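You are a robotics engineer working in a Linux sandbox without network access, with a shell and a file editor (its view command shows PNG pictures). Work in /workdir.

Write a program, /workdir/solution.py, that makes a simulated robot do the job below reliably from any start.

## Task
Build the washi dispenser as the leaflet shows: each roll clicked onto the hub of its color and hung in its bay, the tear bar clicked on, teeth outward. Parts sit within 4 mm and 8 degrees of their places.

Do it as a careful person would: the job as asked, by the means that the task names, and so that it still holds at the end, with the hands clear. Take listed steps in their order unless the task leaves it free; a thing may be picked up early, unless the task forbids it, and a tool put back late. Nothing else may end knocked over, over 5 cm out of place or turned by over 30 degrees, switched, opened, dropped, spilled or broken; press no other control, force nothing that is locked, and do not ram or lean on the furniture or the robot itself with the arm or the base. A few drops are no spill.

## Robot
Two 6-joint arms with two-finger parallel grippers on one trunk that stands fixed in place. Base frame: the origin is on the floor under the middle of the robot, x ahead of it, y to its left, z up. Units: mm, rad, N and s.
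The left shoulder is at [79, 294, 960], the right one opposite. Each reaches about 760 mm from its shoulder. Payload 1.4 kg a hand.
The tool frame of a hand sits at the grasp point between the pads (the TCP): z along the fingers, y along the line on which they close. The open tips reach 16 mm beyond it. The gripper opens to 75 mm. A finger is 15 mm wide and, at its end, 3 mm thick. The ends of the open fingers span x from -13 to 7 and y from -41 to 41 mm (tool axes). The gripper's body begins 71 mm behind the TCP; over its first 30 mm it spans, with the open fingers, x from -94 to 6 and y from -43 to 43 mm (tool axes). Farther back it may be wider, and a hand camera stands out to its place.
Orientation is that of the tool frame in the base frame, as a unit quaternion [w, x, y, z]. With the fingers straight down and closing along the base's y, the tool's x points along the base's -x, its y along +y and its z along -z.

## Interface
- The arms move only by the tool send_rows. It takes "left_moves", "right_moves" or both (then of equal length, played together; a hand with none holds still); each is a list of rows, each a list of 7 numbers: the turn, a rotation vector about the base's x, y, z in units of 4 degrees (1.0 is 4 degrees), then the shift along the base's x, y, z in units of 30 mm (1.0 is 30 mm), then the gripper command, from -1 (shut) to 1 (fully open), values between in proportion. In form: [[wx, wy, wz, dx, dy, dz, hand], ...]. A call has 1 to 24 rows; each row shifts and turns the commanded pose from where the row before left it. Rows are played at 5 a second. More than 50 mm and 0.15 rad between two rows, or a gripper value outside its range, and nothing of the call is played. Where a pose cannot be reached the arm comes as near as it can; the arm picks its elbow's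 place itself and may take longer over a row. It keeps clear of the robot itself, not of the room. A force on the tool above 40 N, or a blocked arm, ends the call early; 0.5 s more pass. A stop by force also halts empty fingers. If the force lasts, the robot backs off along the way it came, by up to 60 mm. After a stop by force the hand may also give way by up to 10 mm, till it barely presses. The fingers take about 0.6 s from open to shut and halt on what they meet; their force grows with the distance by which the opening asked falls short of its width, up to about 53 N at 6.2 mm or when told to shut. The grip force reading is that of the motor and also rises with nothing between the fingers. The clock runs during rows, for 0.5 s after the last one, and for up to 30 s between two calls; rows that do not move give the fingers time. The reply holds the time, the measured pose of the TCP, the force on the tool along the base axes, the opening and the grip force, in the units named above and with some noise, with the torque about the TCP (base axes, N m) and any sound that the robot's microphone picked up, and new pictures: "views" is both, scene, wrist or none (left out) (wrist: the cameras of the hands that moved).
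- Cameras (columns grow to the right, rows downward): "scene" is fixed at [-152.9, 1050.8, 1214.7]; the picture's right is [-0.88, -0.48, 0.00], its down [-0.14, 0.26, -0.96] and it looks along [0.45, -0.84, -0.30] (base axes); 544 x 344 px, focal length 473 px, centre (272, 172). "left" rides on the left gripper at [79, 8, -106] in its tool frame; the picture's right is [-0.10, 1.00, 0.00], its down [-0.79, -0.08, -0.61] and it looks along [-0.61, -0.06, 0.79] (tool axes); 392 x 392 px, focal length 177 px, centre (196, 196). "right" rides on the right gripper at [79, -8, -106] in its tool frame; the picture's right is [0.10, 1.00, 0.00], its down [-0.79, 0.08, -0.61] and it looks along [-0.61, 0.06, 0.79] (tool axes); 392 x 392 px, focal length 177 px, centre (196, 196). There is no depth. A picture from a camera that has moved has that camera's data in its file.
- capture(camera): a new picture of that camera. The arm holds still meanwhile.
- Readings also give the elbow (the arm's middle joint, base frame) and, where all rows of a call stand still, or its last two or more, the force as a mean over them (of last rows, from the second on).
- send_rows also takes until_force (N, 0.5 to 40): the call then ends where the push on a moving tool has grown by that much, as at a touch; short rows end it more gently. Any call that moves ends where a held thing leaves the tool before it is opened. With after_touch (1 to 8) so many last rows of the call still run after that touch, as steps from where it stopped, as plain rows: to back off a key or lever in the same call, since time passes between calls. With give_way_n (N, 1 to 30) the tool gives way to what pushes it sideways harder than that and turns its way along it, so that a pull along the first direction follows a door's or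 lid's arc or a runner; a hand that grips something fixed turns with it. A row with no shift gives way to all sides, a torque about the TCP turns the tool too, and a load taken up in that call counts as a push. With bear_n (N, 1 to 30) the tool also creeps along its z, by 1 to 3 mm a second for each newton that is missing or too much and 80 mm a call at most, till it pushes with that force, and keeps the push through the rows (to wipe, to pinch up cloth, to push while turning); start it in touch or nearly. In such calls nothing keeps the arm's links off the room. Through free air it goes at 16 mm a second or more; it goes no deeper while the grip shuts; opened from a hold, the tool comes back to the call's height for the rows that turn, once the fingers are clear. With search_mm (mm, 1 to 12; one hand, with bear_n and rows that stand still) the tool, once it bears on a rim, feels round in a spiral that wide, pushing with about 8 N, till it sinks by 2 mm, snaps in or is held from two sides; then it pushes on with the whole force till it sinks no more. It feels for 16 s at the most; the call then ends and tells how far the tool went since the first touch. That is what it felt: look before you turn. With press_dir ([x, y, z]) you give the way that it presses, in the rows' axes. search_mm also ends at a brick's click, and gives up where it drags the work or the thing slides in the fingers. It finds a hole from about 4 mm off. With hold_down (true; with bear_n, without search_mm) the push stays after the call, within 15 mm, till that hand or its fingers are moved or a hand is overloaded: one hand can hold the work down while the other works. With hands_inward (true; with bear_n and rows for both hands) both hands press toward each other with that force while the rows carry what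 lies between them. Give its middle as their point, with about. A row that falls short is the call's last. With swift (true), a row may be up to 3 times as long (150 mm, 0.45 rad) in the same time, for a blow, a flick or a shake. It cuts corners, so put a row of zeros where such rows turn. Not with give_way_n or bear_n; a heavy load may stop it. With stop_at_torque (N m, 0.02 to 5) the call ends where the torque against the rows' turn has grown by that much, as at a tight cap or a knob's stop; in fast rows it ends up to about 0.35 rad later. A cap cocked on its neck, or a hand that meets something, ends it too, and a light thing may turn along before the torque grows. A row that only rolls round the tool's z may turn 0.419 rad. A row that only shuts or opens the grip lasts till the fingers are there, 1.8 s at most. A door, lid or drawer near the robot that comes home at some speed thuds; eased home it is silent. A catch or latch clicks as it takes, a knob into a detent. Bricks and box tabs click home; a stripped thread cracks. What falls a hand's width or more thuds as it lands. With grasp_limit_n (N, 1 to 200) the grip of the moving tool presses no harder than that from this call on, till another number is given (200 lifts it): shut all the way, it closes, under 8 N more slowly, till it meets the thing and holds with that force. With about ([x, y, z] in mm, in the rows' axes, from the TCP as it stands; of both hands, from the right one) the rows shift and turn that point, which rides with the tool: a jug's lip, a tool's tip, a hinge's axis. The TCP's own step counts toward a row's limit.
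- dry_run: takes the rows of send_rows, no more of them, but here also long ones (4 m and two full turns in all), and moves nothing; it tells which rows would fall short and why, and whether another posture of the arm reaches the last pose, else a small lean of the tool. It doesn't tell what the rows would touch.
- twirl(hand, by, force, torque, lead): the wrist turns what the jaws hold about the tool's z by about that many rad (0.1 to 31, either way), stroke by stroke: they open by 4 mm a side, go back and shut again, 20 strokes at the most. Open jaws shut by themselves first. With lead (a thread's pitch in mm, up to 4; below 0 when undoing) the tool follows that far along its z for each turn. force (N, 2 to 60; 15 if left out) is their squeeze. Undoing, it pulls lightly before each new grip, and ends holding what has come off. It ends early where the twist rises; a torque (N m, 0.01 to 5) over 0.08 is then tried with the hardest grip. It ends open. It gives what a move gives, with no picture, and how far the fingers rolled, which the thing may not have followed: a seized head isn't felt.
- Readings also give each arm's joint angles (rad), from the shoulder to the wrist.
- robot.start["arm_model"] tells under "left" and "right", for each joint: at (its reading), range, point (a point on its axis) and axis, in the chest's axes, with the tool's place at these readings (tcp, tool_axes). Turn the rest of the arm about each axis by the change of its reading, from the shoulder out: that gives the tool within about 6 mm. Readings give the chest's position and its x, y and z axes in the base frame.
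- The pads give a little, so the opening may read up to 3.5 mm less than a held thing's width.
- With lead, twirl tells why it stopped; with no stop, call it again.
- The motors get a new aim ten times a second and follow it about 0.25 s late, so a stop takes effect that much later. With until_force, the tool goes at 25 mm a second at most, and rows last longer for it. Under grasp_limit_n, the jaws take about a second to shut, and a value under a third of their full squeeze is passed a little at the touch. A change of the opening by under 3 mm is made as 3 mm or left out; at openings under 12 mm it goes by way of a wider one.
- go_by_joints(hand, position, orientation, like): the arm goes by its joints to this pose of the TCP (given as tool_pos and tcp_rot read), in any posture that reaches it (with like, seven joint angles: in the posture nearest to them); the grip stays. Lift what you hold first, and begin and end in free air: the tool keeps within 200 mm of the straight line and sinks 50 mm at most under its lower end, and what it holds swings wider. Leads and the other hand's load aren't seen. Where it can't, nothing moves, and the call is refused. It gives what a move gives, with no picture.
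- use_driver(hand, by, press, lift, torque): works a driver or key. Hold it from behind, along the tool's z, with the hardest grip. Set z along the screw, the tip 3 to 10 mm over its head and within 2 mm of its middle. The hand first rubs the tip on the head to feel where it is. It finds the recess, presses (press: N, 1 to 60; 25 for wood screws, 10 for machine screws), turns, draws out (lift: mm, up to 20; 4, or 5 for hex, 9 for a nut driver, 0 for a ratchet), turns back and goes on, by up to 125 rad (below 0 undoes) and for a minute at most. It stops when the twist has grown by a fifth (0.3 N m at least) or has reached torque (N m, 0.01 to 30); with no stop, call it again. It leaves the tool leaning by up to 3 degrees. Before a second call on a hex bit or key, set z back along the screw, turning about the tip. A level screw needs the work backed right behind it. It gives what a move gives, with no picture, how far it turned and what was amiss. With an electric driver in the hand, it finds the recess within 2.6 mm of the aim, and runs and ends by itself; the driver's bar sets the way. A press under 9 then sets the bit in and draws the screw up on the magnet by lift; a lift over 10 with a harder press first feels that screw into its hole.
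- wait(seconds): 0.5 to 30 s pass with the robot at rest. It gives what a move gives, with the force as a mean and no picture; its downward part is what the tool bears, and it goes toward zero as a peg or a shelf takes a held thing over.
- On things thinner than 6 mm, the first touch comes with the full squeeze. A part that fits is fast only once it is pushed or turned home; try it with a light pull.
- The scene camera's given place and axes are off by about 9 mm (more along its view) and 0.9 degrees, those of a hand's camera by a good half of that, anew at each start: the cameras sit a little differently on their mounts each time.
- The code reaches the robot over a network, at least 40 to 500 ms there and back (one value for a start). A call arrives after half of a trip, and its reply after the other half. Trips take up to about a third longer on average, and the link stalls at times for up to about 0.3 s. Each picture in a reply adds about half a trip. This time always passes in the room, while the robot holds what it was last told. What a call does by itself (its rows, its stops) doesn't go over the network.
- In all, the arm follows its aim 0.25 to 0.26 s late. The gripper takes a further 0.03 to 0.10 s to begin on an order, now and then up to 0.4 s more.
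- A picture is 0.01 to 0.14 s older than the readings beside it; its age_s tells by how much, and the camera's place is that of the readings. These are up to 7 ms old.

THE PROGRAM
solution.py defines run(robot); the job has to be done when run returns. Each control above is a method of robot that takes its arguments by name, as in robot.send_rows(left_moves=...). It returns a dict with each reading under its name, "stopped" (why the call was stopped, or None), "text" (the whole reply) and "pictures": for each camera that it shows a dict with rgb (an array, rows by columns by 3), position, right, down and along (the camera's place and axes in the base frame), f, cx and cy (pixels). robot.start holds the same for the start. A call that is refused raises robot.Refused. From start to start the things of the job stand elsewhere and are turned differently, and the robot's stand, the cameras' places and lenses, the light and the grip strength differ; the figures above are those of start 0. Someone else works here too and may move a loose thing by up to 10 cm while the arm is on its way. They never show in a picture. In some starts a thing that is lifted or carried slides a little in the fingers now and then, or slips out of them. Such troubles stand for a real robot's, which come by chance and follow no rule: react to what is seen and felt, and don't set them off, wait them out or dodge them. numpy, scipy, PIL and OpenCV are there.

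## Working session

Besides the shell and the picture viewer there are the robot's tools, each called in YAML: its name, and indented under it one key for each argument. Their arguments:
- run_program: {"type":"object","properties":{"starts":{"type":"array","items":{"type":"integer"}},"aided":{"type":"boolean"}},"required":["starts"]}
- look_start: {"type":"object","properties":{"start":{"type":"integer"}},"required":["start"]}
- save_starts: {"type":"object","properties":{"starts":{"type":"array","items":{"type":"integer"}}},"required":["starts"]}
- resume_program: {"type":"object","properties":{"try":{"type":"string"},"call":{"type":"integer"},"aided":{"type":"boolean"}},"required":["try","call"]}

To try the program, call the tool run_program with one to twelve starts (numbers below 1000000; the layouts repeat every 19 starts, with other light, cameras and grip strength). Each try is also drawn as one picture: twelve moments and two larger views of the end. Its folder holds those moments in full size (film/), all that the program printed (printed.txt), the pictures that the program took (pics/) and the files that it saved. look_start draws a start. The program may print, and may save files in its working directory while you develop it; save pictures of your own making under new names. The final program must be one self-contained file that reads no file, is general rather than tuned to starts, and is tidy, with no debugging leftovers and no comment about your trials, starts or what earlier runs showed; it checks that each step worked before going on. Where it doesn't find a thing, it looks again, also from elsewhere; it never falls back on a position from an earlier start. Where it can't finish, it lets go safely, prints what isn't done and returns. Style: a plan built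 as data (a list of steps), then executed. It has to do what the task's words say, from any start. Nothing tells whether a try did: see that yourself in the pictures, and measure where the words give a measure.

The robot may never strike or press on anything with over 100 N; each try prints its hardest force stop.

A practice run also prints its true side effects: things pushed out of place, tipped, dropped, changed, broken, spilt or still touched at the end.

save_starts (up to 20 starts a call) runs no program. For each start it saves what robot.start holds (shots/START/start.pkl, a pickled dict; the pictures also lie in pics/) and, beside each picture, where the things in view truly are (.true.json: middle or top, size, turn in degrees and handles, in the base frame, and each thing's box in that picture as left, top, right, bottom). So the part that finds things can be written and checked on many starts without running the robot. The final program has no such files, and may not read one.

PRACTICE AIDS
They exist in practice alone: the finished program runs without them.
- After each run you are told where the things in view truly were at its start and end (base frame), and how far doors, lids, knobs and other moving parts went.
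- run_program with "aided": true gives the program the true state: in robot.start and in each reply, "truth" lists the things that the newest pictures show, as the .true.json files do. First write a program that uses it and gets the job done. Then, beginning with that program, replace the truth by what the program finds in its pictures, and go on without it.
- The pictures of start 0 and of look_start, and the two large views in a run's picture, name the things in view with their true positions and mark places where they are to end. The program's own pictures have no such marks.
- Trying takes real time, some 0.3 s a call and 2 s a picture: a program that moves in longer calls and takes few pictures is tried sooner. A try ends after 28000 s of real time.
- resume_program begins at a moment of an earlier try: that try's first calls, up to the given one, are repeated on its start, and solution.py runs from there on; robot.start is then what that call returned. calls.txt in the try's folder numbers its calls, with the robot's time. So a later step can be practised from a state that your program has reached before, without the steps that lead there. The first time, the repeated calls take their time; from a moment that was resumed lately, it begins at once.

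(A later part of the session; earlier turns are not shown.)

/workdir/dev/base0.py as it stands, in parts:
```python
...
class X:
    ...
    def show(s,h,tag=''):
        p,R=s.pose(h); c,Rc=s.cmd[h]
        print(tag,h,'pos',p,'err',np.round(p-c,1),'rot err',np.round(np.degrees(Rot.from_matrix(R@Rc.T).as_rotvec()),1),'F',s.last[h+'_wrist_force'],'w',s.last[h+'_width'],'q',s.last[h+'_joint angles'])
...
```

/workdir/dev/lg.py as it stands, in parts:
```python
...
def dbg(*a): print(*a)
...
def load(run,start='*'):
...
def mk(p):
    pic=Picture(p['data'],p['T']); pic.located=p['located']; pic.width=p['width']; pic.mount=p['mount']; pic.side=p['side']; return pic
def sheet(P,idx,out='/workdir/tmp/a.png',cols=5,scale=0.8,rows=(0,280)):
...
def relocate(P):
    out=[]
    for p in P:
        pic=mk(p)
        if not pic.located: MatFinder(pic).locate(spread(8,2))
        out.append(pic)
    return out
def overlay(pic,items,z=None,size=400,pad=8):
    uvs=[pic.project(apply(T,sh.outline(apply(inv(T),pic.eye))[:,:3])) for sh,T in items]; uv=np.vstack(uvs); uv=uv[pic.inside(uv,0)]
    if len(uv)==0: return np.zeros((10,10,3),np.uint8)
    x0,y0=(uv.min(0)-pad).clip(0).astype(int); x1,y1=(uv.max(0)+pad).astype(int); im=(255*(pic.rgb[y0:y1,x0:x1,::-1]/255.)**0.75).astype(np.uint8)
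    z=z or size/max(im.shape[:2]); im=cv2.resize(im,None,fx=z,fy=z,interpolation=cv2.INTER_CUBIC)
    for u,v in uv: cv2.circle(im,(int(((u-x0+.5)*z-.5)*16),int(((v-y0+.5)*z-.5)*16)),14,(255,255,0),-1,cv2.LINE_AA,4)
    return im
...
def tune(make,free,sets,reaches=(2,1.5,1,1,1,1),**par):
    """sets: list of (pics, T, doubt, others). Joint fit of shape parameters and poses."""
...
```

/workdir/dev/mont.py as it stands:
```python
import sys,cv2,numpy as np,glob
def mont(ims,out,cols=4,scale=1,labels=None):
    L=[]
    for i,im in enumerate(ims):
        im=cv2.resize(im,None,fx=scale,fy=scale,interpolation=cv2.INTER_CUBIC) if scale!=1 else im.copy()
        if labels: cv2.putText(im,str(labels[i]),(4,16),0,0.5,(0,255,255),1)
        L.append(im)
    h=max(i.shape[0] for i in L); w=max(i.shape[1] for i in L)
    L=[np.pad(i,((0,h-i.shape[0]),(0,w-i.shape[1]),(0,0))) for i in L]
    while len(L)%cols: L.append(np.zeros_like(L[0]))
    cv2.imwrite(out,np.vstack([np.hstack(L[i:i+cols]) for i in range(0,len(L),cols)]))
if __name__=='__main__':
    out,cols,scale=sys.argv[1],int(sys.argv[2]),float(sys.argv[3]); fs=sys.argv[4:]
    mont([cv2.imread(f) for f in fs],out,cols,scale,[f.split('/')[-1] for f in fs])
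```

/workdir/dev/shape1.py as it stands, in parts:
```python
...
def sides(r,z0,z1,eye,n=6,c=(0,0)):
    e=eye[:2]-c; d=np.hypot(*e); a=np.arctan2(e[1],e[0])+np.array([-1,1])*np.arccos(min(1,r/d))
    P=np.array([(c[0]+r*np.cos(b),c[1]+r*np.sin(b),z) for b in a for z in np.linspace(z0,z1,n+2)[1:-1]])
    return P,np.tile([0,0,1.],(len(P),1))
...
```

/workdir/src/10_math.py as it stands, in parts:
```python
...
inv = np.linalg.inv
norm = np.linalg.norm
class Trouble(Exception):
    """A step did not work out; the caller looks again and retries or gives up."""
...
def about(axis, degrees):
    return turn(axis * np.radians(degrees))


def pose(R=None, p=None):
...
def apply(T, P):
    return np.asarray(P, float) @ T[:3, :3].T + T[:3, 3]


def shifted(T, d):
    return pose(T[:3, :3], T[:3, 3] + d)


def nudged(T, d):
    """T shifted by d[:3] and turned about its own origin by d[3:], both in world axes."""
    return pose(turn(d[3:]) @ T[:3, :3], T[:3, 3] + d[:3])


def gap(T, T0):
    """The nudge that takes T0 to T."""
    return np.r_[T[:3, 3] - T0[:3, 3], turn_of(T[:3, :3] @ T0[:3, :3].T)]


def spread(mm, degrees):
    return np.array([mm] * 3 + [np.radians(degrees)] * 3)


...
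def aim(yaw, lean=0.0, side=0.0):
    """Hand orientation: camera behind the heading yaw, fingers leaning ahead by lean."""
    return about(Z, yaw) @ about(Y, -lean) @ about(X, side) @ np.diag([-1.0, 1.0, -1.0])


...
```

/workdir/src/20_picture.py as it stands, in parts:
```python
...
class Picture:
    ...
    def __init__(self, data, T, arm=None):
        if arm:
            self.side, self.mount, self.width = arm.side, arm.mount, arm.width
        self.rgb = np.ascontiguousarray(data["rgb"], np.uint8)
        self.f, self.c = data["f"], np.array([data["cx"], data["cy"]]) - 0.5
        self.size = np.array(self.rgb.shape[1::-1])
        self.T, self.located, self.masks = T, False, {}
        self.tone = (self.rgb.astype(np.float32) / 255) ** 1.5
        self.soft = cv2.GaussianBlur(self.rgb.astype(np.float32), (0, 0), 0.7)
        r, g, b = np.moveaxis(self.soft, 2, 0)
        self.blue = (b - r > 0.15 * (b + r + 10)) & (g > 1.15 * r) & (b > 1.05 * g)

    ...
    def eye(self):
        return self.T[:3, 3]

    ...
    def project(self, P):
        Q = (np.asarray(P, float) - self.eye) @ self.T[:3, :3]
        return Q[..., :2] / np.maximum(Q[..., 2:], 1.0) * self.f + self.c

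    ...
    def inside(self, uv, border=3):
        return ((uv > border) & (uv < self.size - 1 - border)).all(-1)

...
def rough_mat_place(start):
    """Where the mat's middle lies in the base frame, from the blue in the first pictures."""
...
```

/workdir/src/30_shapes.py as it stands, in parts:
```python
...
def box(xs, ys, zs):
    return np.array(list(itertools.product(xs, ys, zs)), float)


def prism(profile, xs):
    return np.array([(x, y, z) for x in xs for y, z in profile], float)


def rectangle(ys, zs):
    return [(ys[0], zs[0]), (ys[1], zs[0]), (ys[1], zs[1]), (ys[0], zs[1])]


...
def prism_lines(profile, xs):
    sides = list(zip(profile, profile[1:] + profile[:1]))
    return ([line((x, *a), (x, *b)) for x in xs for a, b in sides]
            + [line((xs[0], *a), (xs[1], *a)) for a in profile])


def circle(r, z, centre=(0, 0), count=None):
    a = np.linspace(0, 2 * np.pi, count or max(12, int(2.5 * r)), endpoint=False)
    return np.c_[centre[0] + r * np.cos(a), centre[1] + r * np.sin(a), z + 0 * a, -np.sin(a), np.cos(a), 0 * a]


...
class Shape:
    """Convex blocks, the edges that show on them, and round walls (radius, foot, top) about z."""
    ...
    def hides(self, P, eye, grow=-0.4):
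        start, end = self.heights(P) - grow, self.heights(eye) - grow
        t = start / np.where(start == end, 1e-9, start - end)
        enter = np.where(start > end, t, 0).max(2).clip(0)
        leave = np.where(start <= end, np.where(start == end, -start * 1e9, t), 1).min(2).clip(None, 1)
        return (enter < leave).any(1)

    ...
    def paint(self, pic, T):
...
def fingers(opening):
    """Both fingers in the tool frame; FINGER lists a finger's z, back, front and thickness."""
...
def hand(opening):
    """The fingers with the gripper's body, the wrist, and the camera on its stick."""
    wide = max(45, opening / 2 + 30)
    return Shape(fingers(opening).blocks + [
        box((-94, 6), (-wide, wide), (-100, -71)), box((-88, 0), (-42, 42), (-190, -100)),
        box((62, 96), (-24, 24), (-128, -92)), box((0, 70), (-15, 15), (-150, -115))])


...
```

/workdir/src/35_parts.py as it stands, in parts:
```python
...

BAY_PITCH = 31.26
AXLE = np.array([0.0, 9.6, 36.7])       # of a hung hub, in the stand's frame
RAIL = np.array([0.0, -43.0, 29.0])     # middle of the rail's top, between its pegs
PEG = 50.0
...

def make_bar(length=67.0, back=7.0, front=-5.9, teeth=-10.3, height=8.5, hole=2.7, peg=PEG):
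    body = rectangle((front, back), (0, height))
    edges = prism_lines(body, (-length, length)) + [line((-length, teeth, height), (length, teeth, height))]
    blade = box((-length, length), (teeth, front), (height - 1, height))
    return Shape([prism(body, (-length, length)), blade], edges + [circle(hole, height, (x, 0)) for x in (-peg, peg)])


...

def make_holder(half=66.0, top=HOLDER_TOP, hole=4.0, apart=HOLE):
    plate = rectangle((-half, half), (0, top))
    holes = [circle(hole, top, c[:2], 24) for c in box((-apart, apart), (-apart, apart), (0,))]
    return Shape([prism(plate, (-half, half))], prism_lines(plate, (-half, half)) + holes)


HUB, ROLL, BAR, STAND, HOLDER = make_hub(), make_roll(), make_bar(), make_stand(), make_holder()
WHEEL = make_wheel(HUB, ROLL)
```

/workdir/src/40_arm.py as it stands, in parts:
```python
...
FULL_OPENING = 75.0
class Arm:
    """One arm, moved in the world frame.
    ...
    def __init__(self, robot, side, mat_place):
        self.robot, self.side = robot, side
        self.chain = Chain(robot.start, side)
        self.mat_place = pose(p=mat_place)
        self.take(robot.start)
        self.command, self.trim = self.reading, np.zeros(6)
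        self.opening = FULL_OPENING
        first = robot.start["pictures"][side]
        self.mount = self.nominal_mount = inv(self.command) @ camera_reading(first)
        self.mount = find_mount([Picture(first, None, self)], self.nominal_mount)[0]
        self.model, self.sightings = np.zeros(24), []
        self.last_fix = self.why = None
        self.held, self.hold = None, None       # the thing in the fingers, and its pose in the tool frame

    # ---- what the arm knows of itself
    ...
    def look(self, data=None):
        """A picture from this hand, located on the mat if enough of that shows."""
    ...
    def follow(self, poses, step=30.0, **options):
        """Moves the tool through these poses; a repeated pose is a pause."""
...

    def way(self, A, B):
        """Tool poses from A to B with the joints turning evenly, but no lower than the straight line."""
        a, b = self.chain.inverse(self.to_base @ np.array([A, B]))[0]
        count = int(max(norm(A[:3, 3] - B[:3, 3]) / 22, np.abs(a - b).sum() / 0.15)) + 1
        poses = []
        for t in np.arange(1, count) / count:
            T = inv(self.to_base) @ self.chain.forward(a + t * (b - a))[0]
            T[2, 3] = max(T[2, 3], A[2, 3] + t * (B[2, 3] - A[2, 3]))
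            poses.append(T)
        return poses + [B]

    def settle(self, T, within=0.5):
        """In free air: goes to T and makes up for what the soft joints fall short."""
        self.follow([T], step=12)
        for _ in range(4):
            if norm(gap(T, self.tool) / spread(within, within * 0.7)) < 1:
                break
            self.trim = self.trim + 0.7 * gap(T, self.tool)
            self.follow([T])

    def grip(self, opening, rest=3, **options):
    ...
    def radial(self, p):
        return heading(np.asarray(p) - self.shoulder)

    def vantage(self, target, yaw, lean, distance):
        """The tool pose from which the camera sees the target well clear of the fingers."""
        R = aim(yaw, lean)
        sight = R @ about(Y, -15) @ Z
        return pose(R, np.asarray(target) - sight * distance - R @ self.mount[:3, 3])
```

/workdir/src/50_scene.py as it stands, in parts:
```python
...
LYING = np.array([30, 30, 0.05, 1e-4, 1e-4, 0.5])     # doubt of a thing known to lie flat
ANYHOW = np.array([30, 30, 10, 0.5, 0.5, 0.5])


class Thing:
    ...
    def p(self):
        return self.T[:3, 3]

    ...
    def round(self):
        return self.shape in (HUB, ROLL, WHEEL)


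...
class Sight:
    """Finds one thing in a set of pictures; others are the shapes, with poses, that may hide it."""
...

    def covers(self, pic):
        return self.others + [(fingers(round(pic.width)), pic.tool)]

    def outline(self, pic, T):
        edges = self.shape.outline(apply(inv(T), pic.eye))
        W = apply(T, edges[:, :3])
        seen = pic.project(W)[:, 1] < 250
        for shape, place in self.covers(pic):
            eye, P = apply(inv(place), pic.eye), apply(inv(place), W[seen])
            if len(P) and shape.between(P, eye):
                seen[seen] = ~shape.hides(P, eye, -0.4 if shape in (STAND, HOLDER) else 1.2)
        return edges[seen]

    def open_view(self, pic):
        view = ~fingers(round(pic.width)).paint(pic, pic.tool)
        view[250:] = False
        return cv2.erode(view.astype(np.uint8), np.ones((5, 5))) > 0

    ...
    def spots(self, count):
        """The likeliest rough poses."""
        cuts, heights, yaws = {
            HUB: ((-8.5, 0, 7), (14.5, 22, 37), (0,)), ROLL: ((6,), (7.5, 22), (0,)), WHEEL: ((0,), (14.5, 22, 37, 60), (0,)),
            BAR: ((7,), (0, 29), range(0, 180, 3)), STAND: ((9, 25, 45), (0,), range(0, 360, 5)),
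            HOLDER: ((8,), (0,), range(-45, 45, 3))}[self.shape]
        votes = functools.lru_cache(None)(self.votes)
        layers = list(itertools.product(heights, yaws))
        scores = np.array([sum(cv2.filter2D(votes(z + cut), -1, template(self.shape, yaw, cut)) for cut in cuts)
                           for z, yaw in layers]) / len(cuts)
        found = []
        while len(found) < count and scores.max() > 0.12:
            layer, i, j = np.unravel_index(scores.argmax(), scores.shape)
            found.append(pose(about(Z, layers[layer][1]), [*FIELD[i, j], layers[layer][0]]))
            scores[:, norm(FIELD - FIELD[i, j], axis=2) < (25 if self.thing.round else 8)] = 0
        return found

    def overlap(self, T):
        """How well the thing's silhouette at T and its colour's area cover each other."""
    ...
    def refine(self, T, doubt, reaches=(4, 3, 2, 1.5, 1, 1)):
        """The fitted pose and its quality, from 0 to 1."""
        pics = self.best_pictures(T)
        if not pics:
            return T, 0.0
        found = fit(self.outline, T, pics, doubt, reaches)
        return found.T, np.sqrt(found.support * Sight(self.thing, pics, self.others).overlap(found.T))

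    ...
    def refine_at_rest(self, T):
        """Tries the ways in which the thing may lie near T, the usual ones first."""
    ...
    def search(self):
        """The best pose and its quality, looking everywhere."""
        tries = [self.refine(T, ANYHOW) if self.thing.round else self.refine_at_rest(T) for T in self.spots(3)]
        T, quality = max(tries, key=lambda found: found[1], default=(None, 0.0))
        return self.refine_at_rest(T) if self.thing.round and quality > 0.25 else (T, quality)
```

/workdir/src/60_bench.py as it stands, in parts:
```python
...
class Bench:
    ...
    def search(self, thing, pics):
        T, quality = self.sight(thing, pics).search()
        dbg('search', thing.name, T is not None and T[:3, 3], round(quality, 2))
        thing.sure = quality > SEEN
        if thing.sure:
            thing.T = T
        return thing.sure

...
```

View /workdir/tmp/a.png

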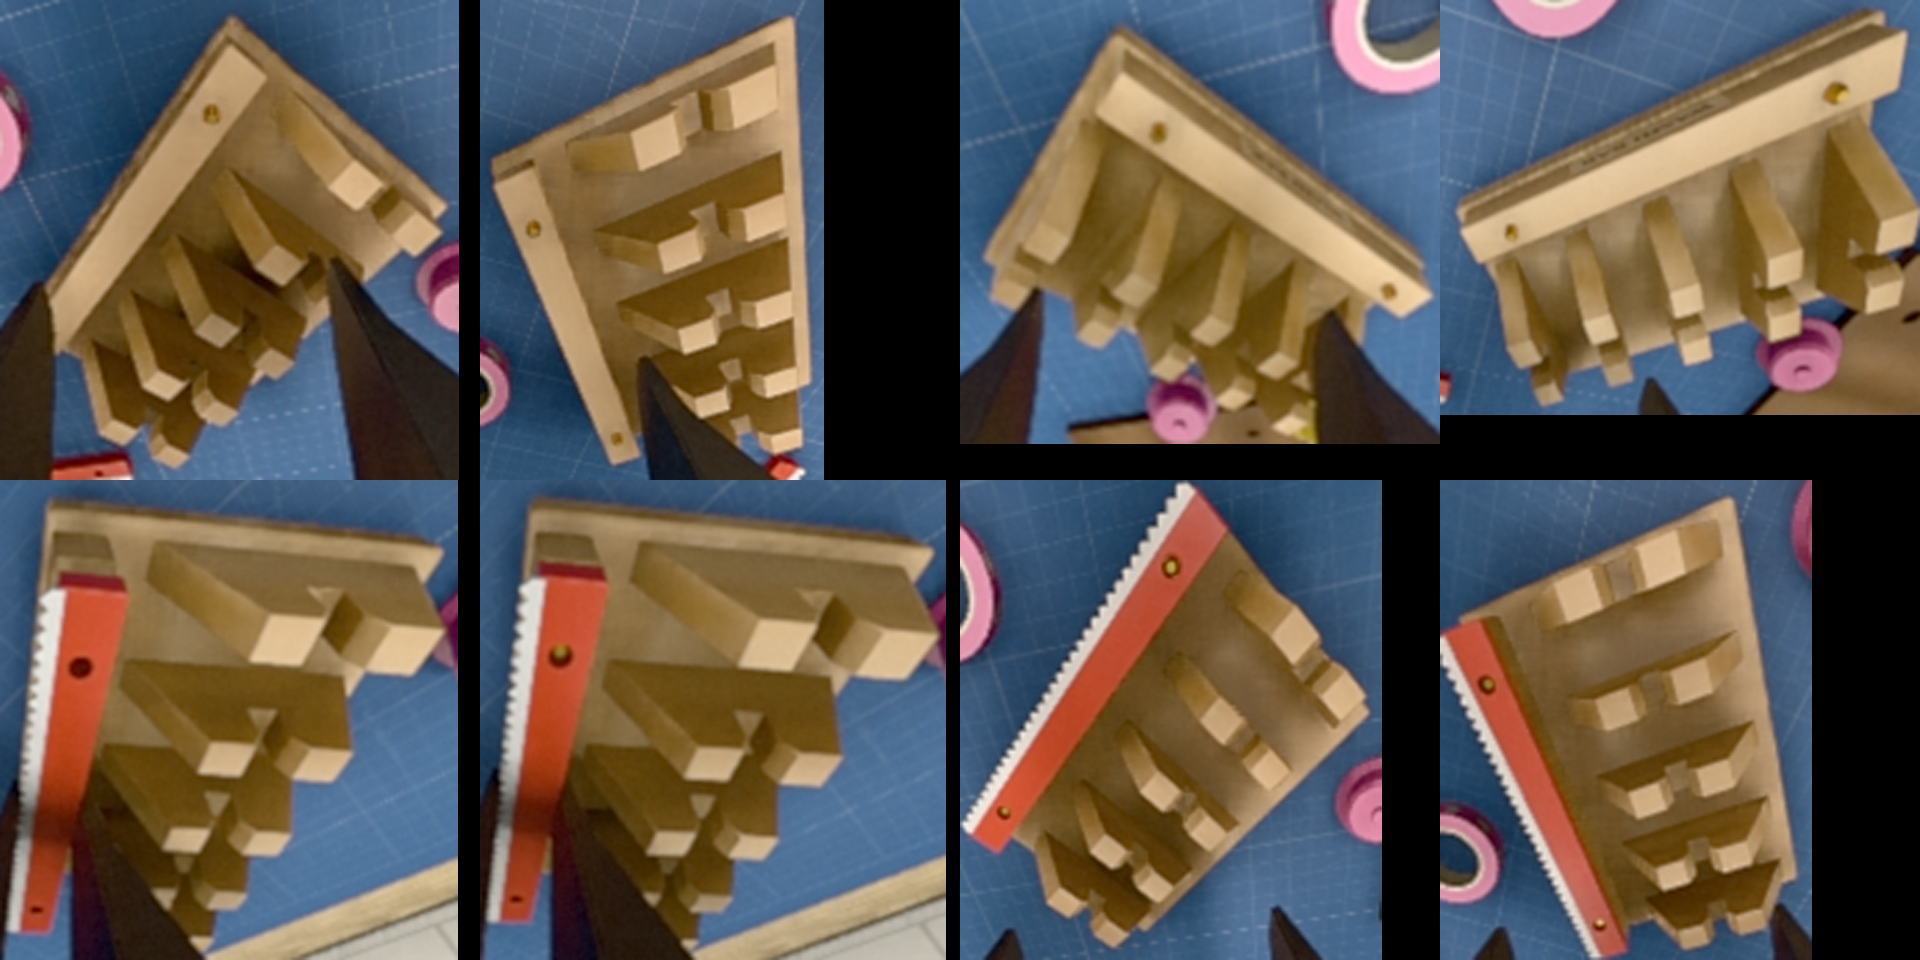

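```bash
cd /workdir; cat > tmp/t.py <<'E'
exec(open('/workdir/dev/lg.py').read())
log,P=load(11,5); T=dict(P[20]['things'])['stand']; pics=[mk(P[i]) for i in (15,16,17,18,19,20,21,22)]
log9,P9=load(9,5); T9=dict(P9[-1]['things'])['stand']; pics9=[mk(p) for p in P9[-2:]]+[mk(P[i]) for i in (10,11,12)]
free='length width floor rail rail_width rail_y rail_z pitch thick middle foot head top flare slot'.split()
sets=[(pics,T,LYING,[]),(pics9,T9,LYING,[])]
sh,Ts=tune(make_stand,free,sets)
sh,Ts=tune(make_stand,free,sets,rail_z=32,top=52,floor=12)
mont([overlay(pics[i],[(sh,Ts[0])],size=620) for i in (2,3,4,5)]+[overlay(pics9[i],[(sh,Ts[1])],size=620) for i in (0,4)],'/workdir/tmp/a.png',3)
E
python3 tmp/t.py | grep -v count
```

```text
make_stand {'length': 70.87, 'width': 49.89, 'floor': 13.52, 'rail': 66.87, 'rail_width': 6.84, 'rail_y': -41.58, 'rail_z': 31.01, 'pitch': 31.03, 'thick': 4.93, 'middle': 10.47, 'foot': 33.68, 'head': 18.01, 'top': 51.21, 'flare': 6.87, 'slot': 4.01} support 0.72
make_stand {'length': 70.87, 'width': 49.89, 'floor': 13.59, 'rail': 66.87, 'rail_width': 6.84, 'rail_y': -41.58, 'rail_z': 31.07, 'pitch': 31.03, 'thick': 4.93, 'middle': 10.48, 'foot': 33.68, 'head': 18.01, 'top': 51.27, 'flare': 6.87, 'slot': 4.01} support 0.72
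```

View /workdir/tmp/a.png

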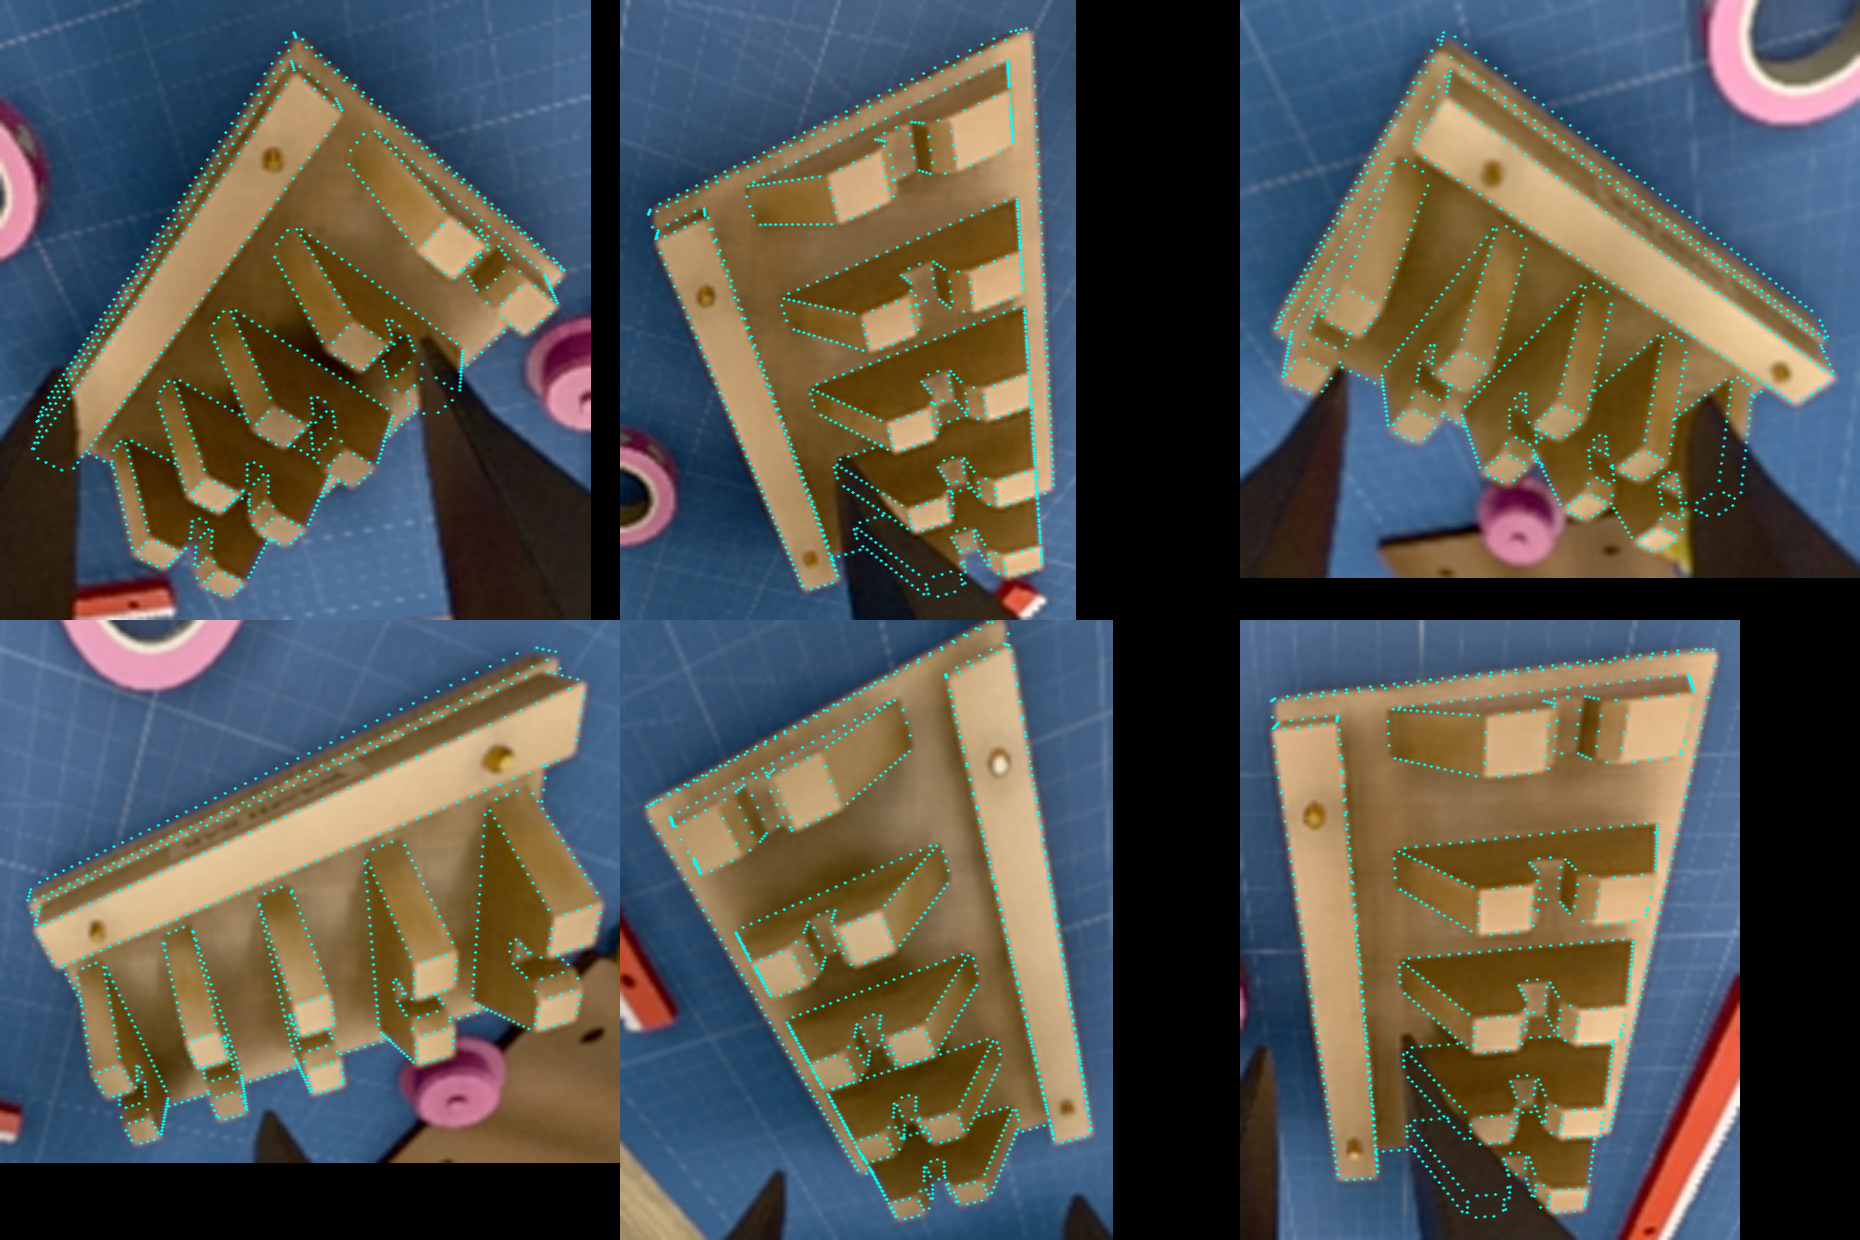

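```bash
cd /workdir; cat > tmp/t.py <<'E'
exec(open('/workdir/dev/lg.py').read())
def make_stand(length=71., width=50.0, sole=2., floor=14., rail=67., rail_width=7., rail_y=-42., rail_z=32.,
               pitch=31., thick=5., middle=10., foot=34.0, head=18., top=52., flare=7., slot=4., neck=47., bottom=36., peg=50., peg_y=-42.,peg_r=2.4):
    base, ledge = rectangle((-width, width), (sole, floor)), rectangle((rail_y - rail_width, rail_y + rail_width), (floor, rail_z))
    blocks = [prism(base, (-length, length)), prism(ledge, (-rail, rail))]
    edges = prism_lines(base, (-length, length)) + prism_lines(ledge, (-rail, rail))
    half = [(foot, floor), (head, top), (flare, top), (slot, neck), (slot, bottom)]
    left, right = [(middle - y, z) for y, z in half], [(middle + y, z) for y, z in half]
    for x in pitch * np.arange(-2, 3):
        xs = (x - thick, x + thick)
        blocks += [prism(side + [(side[-1][0], floor)], xs) for side in (left, right)]
        blocks.append(box(xs, (middle - 6, middle + 6), (3, bottom)))
        edges += prism_lines(left + right[::-1], xs)
    edges+=[circle(peg_r,rail_z,(x,peg_y),24) for x in (-peg,peg)]
    return Shape(blocks, edges)
_l=line
def line(a,b,step=3.0): return _l(a,b,step*1.0137)
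log,P=load(11,5); T=dict(P[20]['things'])['stand']; pics=[mk(P[i]) for i in (15,16,17,18,19,20,21,22)]
log9,P9=load(9,5); T9=dict(P9[-1]['things'])['stand']; pics9=[mk(p) for p in P9[-2:]]+[mk(P[i]) for i in (10,11,12)]
free='length width sole floor rail rail_width rail_y rail_z pitch thick middle foot head top flare slot neck bottom peg peg_y peg_r'.split()
sets=[(pics,T,LYING,[]),(pics9,T9,LYING,[])]
for r,s in ((8,1),(8,2),(8,3),(8,7),(8,10),(8,13)):
    lg,Q=load(r,s); ps=[p for p in relocate(Q) if p.located]; th=Thing('','wood',STAND); ho=Thing('','wood',HOLDER); ho.T=Sight(ho,ps,[]).search()[0]
    sg=Sight(th,ps,[(HOLDER,ho.T)]); Tq=sg.search()[0]; sets.append((sorted(ps,key=lambda p:norm(p.eye-Tq[:3,3]))[:5],Tq,LYING,[]))
sh,Ts=tune(make_stand,free,sets[:2])
sh,Ts=tune(make_stand,free,sets[2:])
F=LYING*[1,1,100,1,1,1]
sh,Ts=tune(make_stand,['sole'],[(a,b,F,c) for a,b,_,c in sets]); print([T[2,3].round(2) for T in Ts])
pickle.dump([(a,T) for (a,_,_,_),T in zip(sets,Ts)],open('tmp/stand.pkl','wb'))
# bar on rail
Tb=Ts[0]@pose(p=[0,-42,32]); pb=[mk(P[i]) for i in (32,33)]
Tb0=dict(P[23]['things'])['tear bar']
sh,Tbs=tune(make_bar,'length back front teeth height hole peg'.split(),[(pb,Tb,np.array([3,3,3,.001,.001,.1]),[(STAND,Ts[0])]),([mk(P[i]) for i in (21,22,23)],Tb0,LYING,[])]); print(apply(inv(Ts[0]),Tbs[0][:3,3]))
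E
python3 tmp/t.py | grep -v count
```

```text
make_stand {'length': 71.04, 'width': 49.84, 'sole': 4.21, 'floor': 13.93, 'rail': 66.85, 'rail_width': 6.85, 'rail_y': -41.72, 'rail_z': 31.65, 'pitch': 31.03, 'thick': 4.93, 'middle': 10.35, 'foot': 33.69, 'head': 18.02, 'top': 51.74, 'flare': 6.88, 'slot': 3.91, 'neck': 46.83, 'bottom': 35.94, 'peg': 50.11, 'peg_y': -41.59, 'peg_r': 2.24} support 0.75
make_stand {'length': 70.97, 'width': 49.56, 'sole': 3.91, 'floor': 14.16, 'rail': 66.77, 'rail_width': 6.92, 'rail_y': -42.3, 'rail_z': 32.06, 'pitch': 30.97, 'thick': 4.97, 'middle': 9.75, 'foot': 33.65, 'head': 18.0, 'top': 51.96, 'flare': 6.71, 'slot': 3.99, 'neck': 46.7, 'bottom': 36.34, 'peg': 50.05, 'peg_y': -42.18, 'peg_r': 2.1} support 0.73
make_stand {'sole': 4.17} support 0.72
[np.float64(-0.34), np.float64(-0.33), np.float64(-0.12), np.float64(0.1), np.float64(-0.12), np.float64(-0.09), np.float64(0.17), np.float64(-0.12)]
make_bar {'length': 66.96, 'back': 7.05, 'front': -5.8, 'teeth': -10.14, 'height': 8.28, 'hole': 2.6, 'peg': 49.98} support 0.85
[  0.02 -42.08  32.34]
```

```bash
cd /workdir; python3 - <<'E'
import re
def sub(f,a,b,n=1):
    s=open(f).read(); assert a in s,(f,a); open(f,'w').write(s.replace(a,b) if n==0 else s.replace(a,b,n))
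f='src/35_parts.py'
s=open(f).read()
i=s.index('def make_stand'); j=s.index('def make_holder')
s=s[:i]+'''def make_stand():
    base, rail = rectangle((-50, 50), (4, 14)), rectangle((RAIL[1] - 7, RAIL[1] + 7), (14, RAIL[2]))
    blocks = [prism(base, (-71, 71)), prism(rail, (-67, 67))]
    edges = prism_lines(base, (-71, 71)) + prism_lines(rail, (-67, 67))
    half = [(33.8, 14), (18, DIVIDER_TOP), (6.9, DIVIDER_TOP), (4, 47), (4, 36)]
    left, right = ([(AXLE[1] + s * y, z) for y, z in half] for s in (-1, 1))
    for x in BAY_PITCH * np.arange(-2, 3):
        xs = (x - 5, x + 5)
        blocks += [prism(side + [(side[-1][0], 14)], xs) for side in (left, right)]
        blocks.append(box(xs, (AXLE[1] - 6, AXLE[1] + 6), (10, 36)))
        edges += prism_lines(left + right[::-1], xs)
    return Shape(blocks, edges)


'''+s[j:]
s=s.replace('BAY_PITCH = 31.26','BAY_PITCH, DIVIDER_TOP = 31.0, 52.0').replace('[0.0, 9.6, 36.7]) ','[0.0, 10.0, 39.0])').replace('[0.0, -43.0, 29.0]','[0.0, -42.0, 32.0]')
s=s.replace('front=-5.9, teeth=-10.3, height=8.5, hole=2.7','front=-5.8, teeth=-10.2, height=8.3, hole=2.6')
open(f,'w').write(s)

sub('src/20_picture.py',"self.side, self.mount, self.width = arm.side, arm.mount, arm.width","self.mount, self.width, self.held, self.hold = arm.mount, arm.width, arm.held, arm.hold")
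f='src/40_arm.py'
sub(f,"        self.held, self.hold = None, None       # the thing in the fingers, and its pose in the tool frame\n","")
sub(f,"        self.opening = FULL_OPENING\n","        self.opening = FULL_OPENING\n        self.held, self.hold = None, None       # the thing in the fingers, and its pose in the tool frame\n")
f='src/50_scene.py'
sub(f,'''    def covers(self, pic):
        return self.others + [(fingers(round(pic.width)), pic.tool)]
''','''    def in_hand(self, pic):
        load = [(pic.held.shape, pic.tool @ pic.hold)] if pic.held not in (None, self.thing) else []
        return [(fingers(round(pic.width)), pic.tool)] + load
''')
sub(f,"in self.covers(pic):","in self.others + self.in_hand(pic):")
sub(f,"        view = ~fingers(round(pic.width)).paint(pic, pic.tool)\n","        view = ~np.any([shape.paint(pic, T) for shape, T in self.in_hand(pic)], 0)\n")
sub(f,"(14.5, 22, 37, 60)","(14.5, 22, 39, 60)")
sub(f,"(0, 29), range(0, 180, 3)), STAND: ((9, 25, 45)","(0, 32), range(0, 180, 3)), STAND: ((11, 28, 47)")
sub(f,'''        tries = [self.refine(T, ANYHOW) if self.thing.round else self.refine_at_rest(T) for T in self.spots(3)]
        T, quality = max(tries, key=lambda found: found[1], default=(None, 0.0))
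        return self.refine_at_rest(T) if self.thing.round and quality > 0.25 else (T, quality)
''','''        spots = self.spots(3) if self.pics else []
        tries = [self.refine(T, ANYHOW) if self.thing.round else self.refine_at_rest(T) for T in spots]
        T, quality = max(tries, key=lambda found: found[1], default=(None, 0.0))
        if self.thing.round and quality > 0.25:
            T, quality = self.refine_at_rest(T)
            if self.shape is ROLL and T[2, 2] < 0:
                T = T @ FLIP
        return T, quality
''')
sub(f,"ANYHOW = np.array([30, 30, 10, 0.5, 0.5, 0.5])\n","ANYHOW = np.array([30, 30, 10, 0.5, 0.5, 0.5])\nFLIP = pose(about(X, 180))\n")
sub('dev/lg.py',"pic.side=p['side'];","pic.side=p['side']; pic.held=pic.hold=None;")
E
cat > src/60_bench.py <<'E'


# ---------------------------------------------------------------- the bench: what is where, and how to move among it

COLOURS = ("pink", "yellow", "green", "purple")     # the leaflet's bays, from the left as seen from the rail
LEAFLET = Shape([prism([(185, -8), (280, 257), (420, 257), (420, -8)], (-600, 600))[:, [1, 0, 2]]])
SURVEY = (((-30, 230), 0, 0, 300), ((70, 230), 35, 10, 270), ((-70, 150), -35, -10, 250),
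          ((-50, 30), 30, -5, 260), ((80, 60), -15, 15, 260))      # target, swing, lean, distance
SEEN = 0.5          # the least quality at which a thing counts as found


def raised(T, by):
    return shifted(T, Z * by)


def backed(T, by):
    return shifted(T, -T[:3, 2] * by)


def between(A, B, step):
    d = gap(B, A)
    count = int(max(norm(d[:3]), 70 * norm(d[3:])) / step) + 1
    return [nudged(A, d * t / count) for t in range(1, count + 1)]


def lies_at(thing, T, mm, degrees):
    """Whether the thing is that near the pose; a round thing may be turned about its axis."""
    angle = np.arccos(min(1, thing.T[:3, 2] @ T[:3, 2])) if thing.round else norm(gap(thing.T, T)[3:])
    return norm(thing.p - T[:3, 3]) < mm and np.degrees(angle) < degrees


class Bench:
    def __init__(self, robot):
        place = rough_mat_place(robot.start)
        self.arms = [Arm(robot, side, place) for side in ("left", "right")]
        self.holder, self.stand = Thing("holder", "wood", HOLDER), Thing("stand", "wood", STAND)
        self.bar = Thing("tear bar", "red", BAR)
        self.hubs = {c: Thing(c + " hub", c, HUB) for c in COLOURS}
        self.rolls = {c: Thing(c + " roll", c, ROLL) for c in COLOURS}
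        self.things = [self.holder, self.stand, self.bar, *self.hubs.values(), *self.rolls.values()]
        self.homes = {self.hubs[c]: pose(about(Y, 90), AXLE + X * BAY_PITCH * (i - 1.5)) for i, c in enumerate(COLOURS)}
        self.homes[self.bar] = pose(p=RAIL)
        self.parked = set()

    def other(self, arm):
        return self.arms[arm is self.arms[0]]

    def bearer(self, thing):
        return next((arm for arm in self.arms if arm.held is thing), None)

    def at_home(self, part):
        known = part.T is not None and self.stand.T is not None and not self.bearer(part)
        return known and lies_at(part, self.stand.T @ self.homes[part], 3, 6)

    def place(self, thing, T):
        """Notes where a thing is; what sits on the stand goes with it."""
        for part in filter(self.at_home, self.homes if thing is self.stand else ()):
            part.T = T @ inv(thing.T) @ part.T
        thing.T = T

    def lying(self, without=()):
        """The shapes and poses of the things on the table whose place is known."""
        return [(thing.shape, thing.T) for thing in self.things
                if thing.T is not None and thing not in without and not self.bearer(thing)]

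    # ---- room to move

    def room_around(self, W, obstacles):
        """The distance of points from the table and these obstacles, exact up to 25 mm."""
        room = np.full(W.shape[:-1], 25.0)
        for shape, T in obstacles + [(LEAFLET, np.eye(4))]:
            corners = apply(T, shape.corners)
            near = ((W > corners.min(0) - 25) & (W < corners.max(0) + 25)).all(-1)
            if near.any():
                room[near] = np.minimum(room[near], shape.distance(apply(inv(T), W[near])))
        return room

    def clearance(self, arm, poses, opening, without=(), load=None, partner=True, slack=0):
        """For each tool pose, the room that is left beyond a safe margin around the hand and its load."""
        points = hand(round(opening)).skin
        margins = np.interp(points[:, 2], (-70, 0), (7, 0.5))
        if load:
            points = np.r_[points, apply(load[1], load[0].shape.skin)]
            margins = np.r_[margins, np.zeros(len(points) - len(margins))]
        obstacles, other = self.lying(without), self.other(arm)
        if partner:
            obstacles.append((hand(round(other.width)), other.tool))
        if partner and other.held:
            obstacles.append((other.held.shape, other.tool @ other.hold))
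        W = apply_all(poses, points)
        room = np.minimum(W[..., 2] + slack * (points[:, 2] > 0), self.room_around(W, obstacles))
        return np.minimum((room - margins).min(1), 18)

    def travel(self, arm, T, opening=None, share=False):
        """Takes the hand to T by the lowest free way."""
        if not share:
            self.park(self.other(arm))
        self.parked.discard(arm)
        load = (arm.held, arm.hold) if arm.held else None
        opening = arm.width if load else arm.opening if opening is None else opening
        start = arm.tool
        ends = self.clearance(arm, [start, T], opening, load=load)
        lowest = min(start[2, 3], T[2, 3])
        if not load and norm((start - T)[:2, 3]) > 60:
            lowest = max(lowest, 85)
        for level in lowest + np.array([0, 10, 20, 35, 55, 80, 120, 170]):
            A, B = (raised(E, max(0, level - E[2, 3])) for E in (start, T))
            across = arm.way(A, B)
            if arm.room([A] + across + between(B, T, 20))[int(A[2, 3] == start[2, 3]):].min() < 0.01:
                continue
            dense = [S for P, Q in zip([A] + across, across) for S in between(P, Q, 12)]
            away = [min(norm(S[:3, 3] - E[:3, 3]) / 6 + room for E, room in zip((start, T), ends)) for S in dense]
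            if (self.clearance(arm, dense, opening, load=load) >= np.minimum(away, 9) - 0.5).all():
                break
        else:
            raise Trouble("no free way for the %s hand" % arm.side)
        dbg('travel', arm.side, T[:3, 3], 'level', round(level), len(across))
        arm.trim = np.zeros(6)
        up = [A, A] if A[2, 3] > start[2, 3] else []
        down = [B, T] if B[2, 3] > T[2, 3] else []
        if up and not load and opening > arm.opening and start[2, 3] < 85:
            arm.go(up, step=22)
            up = []
        if not load:
            arm.opening = opening
        arm.go(up + across + down + [T], step=22 if load else 35)

    def park(self, arm):
        if arm not in self.parked:
            s = 1 if arm.side == "left" else -1
            spot = [330, 330 * s, 850] if arm.held else [300, 420 * s, 950]
            self.travel(arm, inv(arm.to_base) @ pose(aim(15 * s), spot), share=True)
            self.parked.add(arm)

    # ---- looking

    def sight(self, thing, pics):
        return Sight(thing, pics, self.lying([thing]))

    def search(self, thing, pics):
        """Finds the thing anywhere in the pictures."""
        T, quality = self.sight(thing, pics).search()
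        dbg('search', thing.name, T is not None and T[:3, 3], T is not None and T[:3, 2 if thing.round else 0], round(quality, 2))
        thing.sure = quality > SEEN
        if thing.sure:
            self.place(thing, T)
        return thing.sure

    def confirm(self, thing, pics):
        """Refines the thing's pose if the pictures show it about where it was."""
        if thing.T is None:
            return False
        flat = thing.T[2, 2] > 0.9999
        T, quality = self.sight(thing, pics).refine(thing.T, (LYING if flat else ANYHOW) * [0.1, 0.1, 0.2, 0.15, 0.15, 0.1])
        dbg('confirm', thing.name, T[:3, 3], 'moved', gap(T, thing.T) / spread(1, 1), round(quality, 2))
        thing.sure = quality > SEEN and norm(T[:3, 3] - thing.p) < 6
        if thing.sure:
            self.place(thing, T)
        return thing.sure

    def sweep(self, arm, swing):
        """Pictures of this arm's half of the mat."""
        s, pics = 1 if arm.side == "left" else -1, []
        for (x, y), turned, lean, distance in SURVEY:
            p = np.array([x, s * y, 0.0])
            views = [arm.vantage(p, arm.radial(p) + s * turned + swing, lean + more, distance) for more in range(0, 45, 5)]
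            for T in [T for T, room in zip(views, arm.room(views)) if room > 0.12][:1]:
                self.travel(arm, T, FULL_OPENING)
                pics.append(arm.look())
        return [pic for pic in pics if pic.located]

    def survey(self, swing=0):
        pics = [pic for arm in self.arms for pic in self.sweep(arm, swing)]
        for thing in self.things:
            if not self.bearer(thing) and not (thing.sure and self.confirm(thing, pics)):
                self.search(thing, pics)

    def vantages(self, arm, p, distance, count):
        """Reachable views of a point from different sides."""
        options = list(itertools.product(range(-90, 91, 15), (0, 10, 20, 30, 40), (1, 1.25)))
        views = np.array([arm.vantage(p, arm.radial(p) + swing, lean, distance * far) for swing, lean, far in options])
        swing, lean, far = np.array(options).T
        score = -lean / 30 - 4 * far - 100 * (arm.room(views) < 0.1) - 100 * (views[:, 2, 3] < 80)
        score -= 100 * (self.clearance(arm, views, FULL_OPENING, load=arm.held and (arm.held, arm.hold), partner=False) < 8)
        if self.stand.T is not None and STAND.distance(apply(inv(self.stand.T), p[None]))[0] > 10:
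            eyes = apply(inv(self.stand.T), (views @ arm.mount)[:, :3, 3])
            score -= 5 * STAND.hides(eyes, apply(inv(self.stand.T), p), 8)
        best = [np.argmax(score - np.abs(swing - 30 * (count > 1)) / 30)]
        if count > 1:
            best.append(np.argmax(score - np.abs(np.abs(swing - swing[best[0]]) - 60) / 20 - np.abs(swing) / 90))
        return [views[i] for i in best if score[i] > -50]

    def close_ups(self, thing, count=2):
        arm = min(self.arms, key=lambda arm: norm((thing.p - arm.shoulder)[:2]) + 100 * bool(arm.held) + 50 * (arm in self.parked))
        pics = []
        for T in self.vantages(arm, thing.p + 25 * Z * (thing is self.stand), 215 if thing is self.stand else 190, count):
            self.travel(arm, T, FULL_OPENING)
            pics.append(arm.look())
        return pics

    def inspect(self, thing, count=2):
        """Looks at a thing from close by, and all over the mat if it is no longer there."""
        for swing in (None, None, 0, 25, -25):
            if swing is not None or thing.T is None:
                self.survey(swing or 0)
                if not thing.sure:
                    continue
            pics, was = self.close_ups(thing, count), thing.p
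            self.review(pics, thing)
            if self.search(thing, pics) and norm(thing.p - was) < 30:
                return pics
        raise Trouble("cannot find the " + thing.name)

    def showing(self, thing, pics):
        """Those of the pictures in which a good part of the thing should show."""
        sight = self.sight(thing, pics)
        return [pic for pic in pics if pic.inside(pic.project(thing.p), 15)
                and len(sight.outline(pic, thing.T)) > (0.15 if thing.shape is WHEEL else 0.3) * len(thing.shape.edges)]

    def review(self, pics, but=None):
        """Finds again any thing that should show in these pictures but has been moved."""
        for thing in self.things:
            if thing is not but and thing.T is not None and not self.bearer(thing):
                shown = self.showing(thing, pics)
                if shown and self.sight(thing, shown).overlap(thing.T) < (0.75 if thing is self.stand else 0.3):
                    dbg('review', thing.name, self.sight(thing, shown).overlap(thing.T))
                    self.confirm(thing, pics) or self.search(thing, pics)
E
python3 - <<'E'
def sub(f,a,b,n=1):
    s=open(f).read(); assert a in s,(f,a); open(f,'w').write(s.replace(a,b) if n==0 else s.replace(a,b,n))
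sub('/workdir/src/10_math.py','def shifted(','''def apply_all(poses, P):
    poses = np.asarray(poses)
    return P @ poses[:, :3, :3].transpose(0, 2, 1) + poses[:, None, :3, 3]


def shifted(''')
f='/workdir/src/40_arm.py'
sub(f,'''    def way(self, A, B):''','''    def go(self, poses, step=30.0):
        if not self.follow(poses, step):
            raise Trouble("the %s hand was stopped on its way: %s" % (self.side, self.why))

    def way(self, A, B):''')
sub(f,"        self.follow([T], step=12)\n","        self.go([T], step=12)\n")
sub(f,"            self.follow([T])\n","            self.go([T])\n")
E
```

```text
(no output)
```

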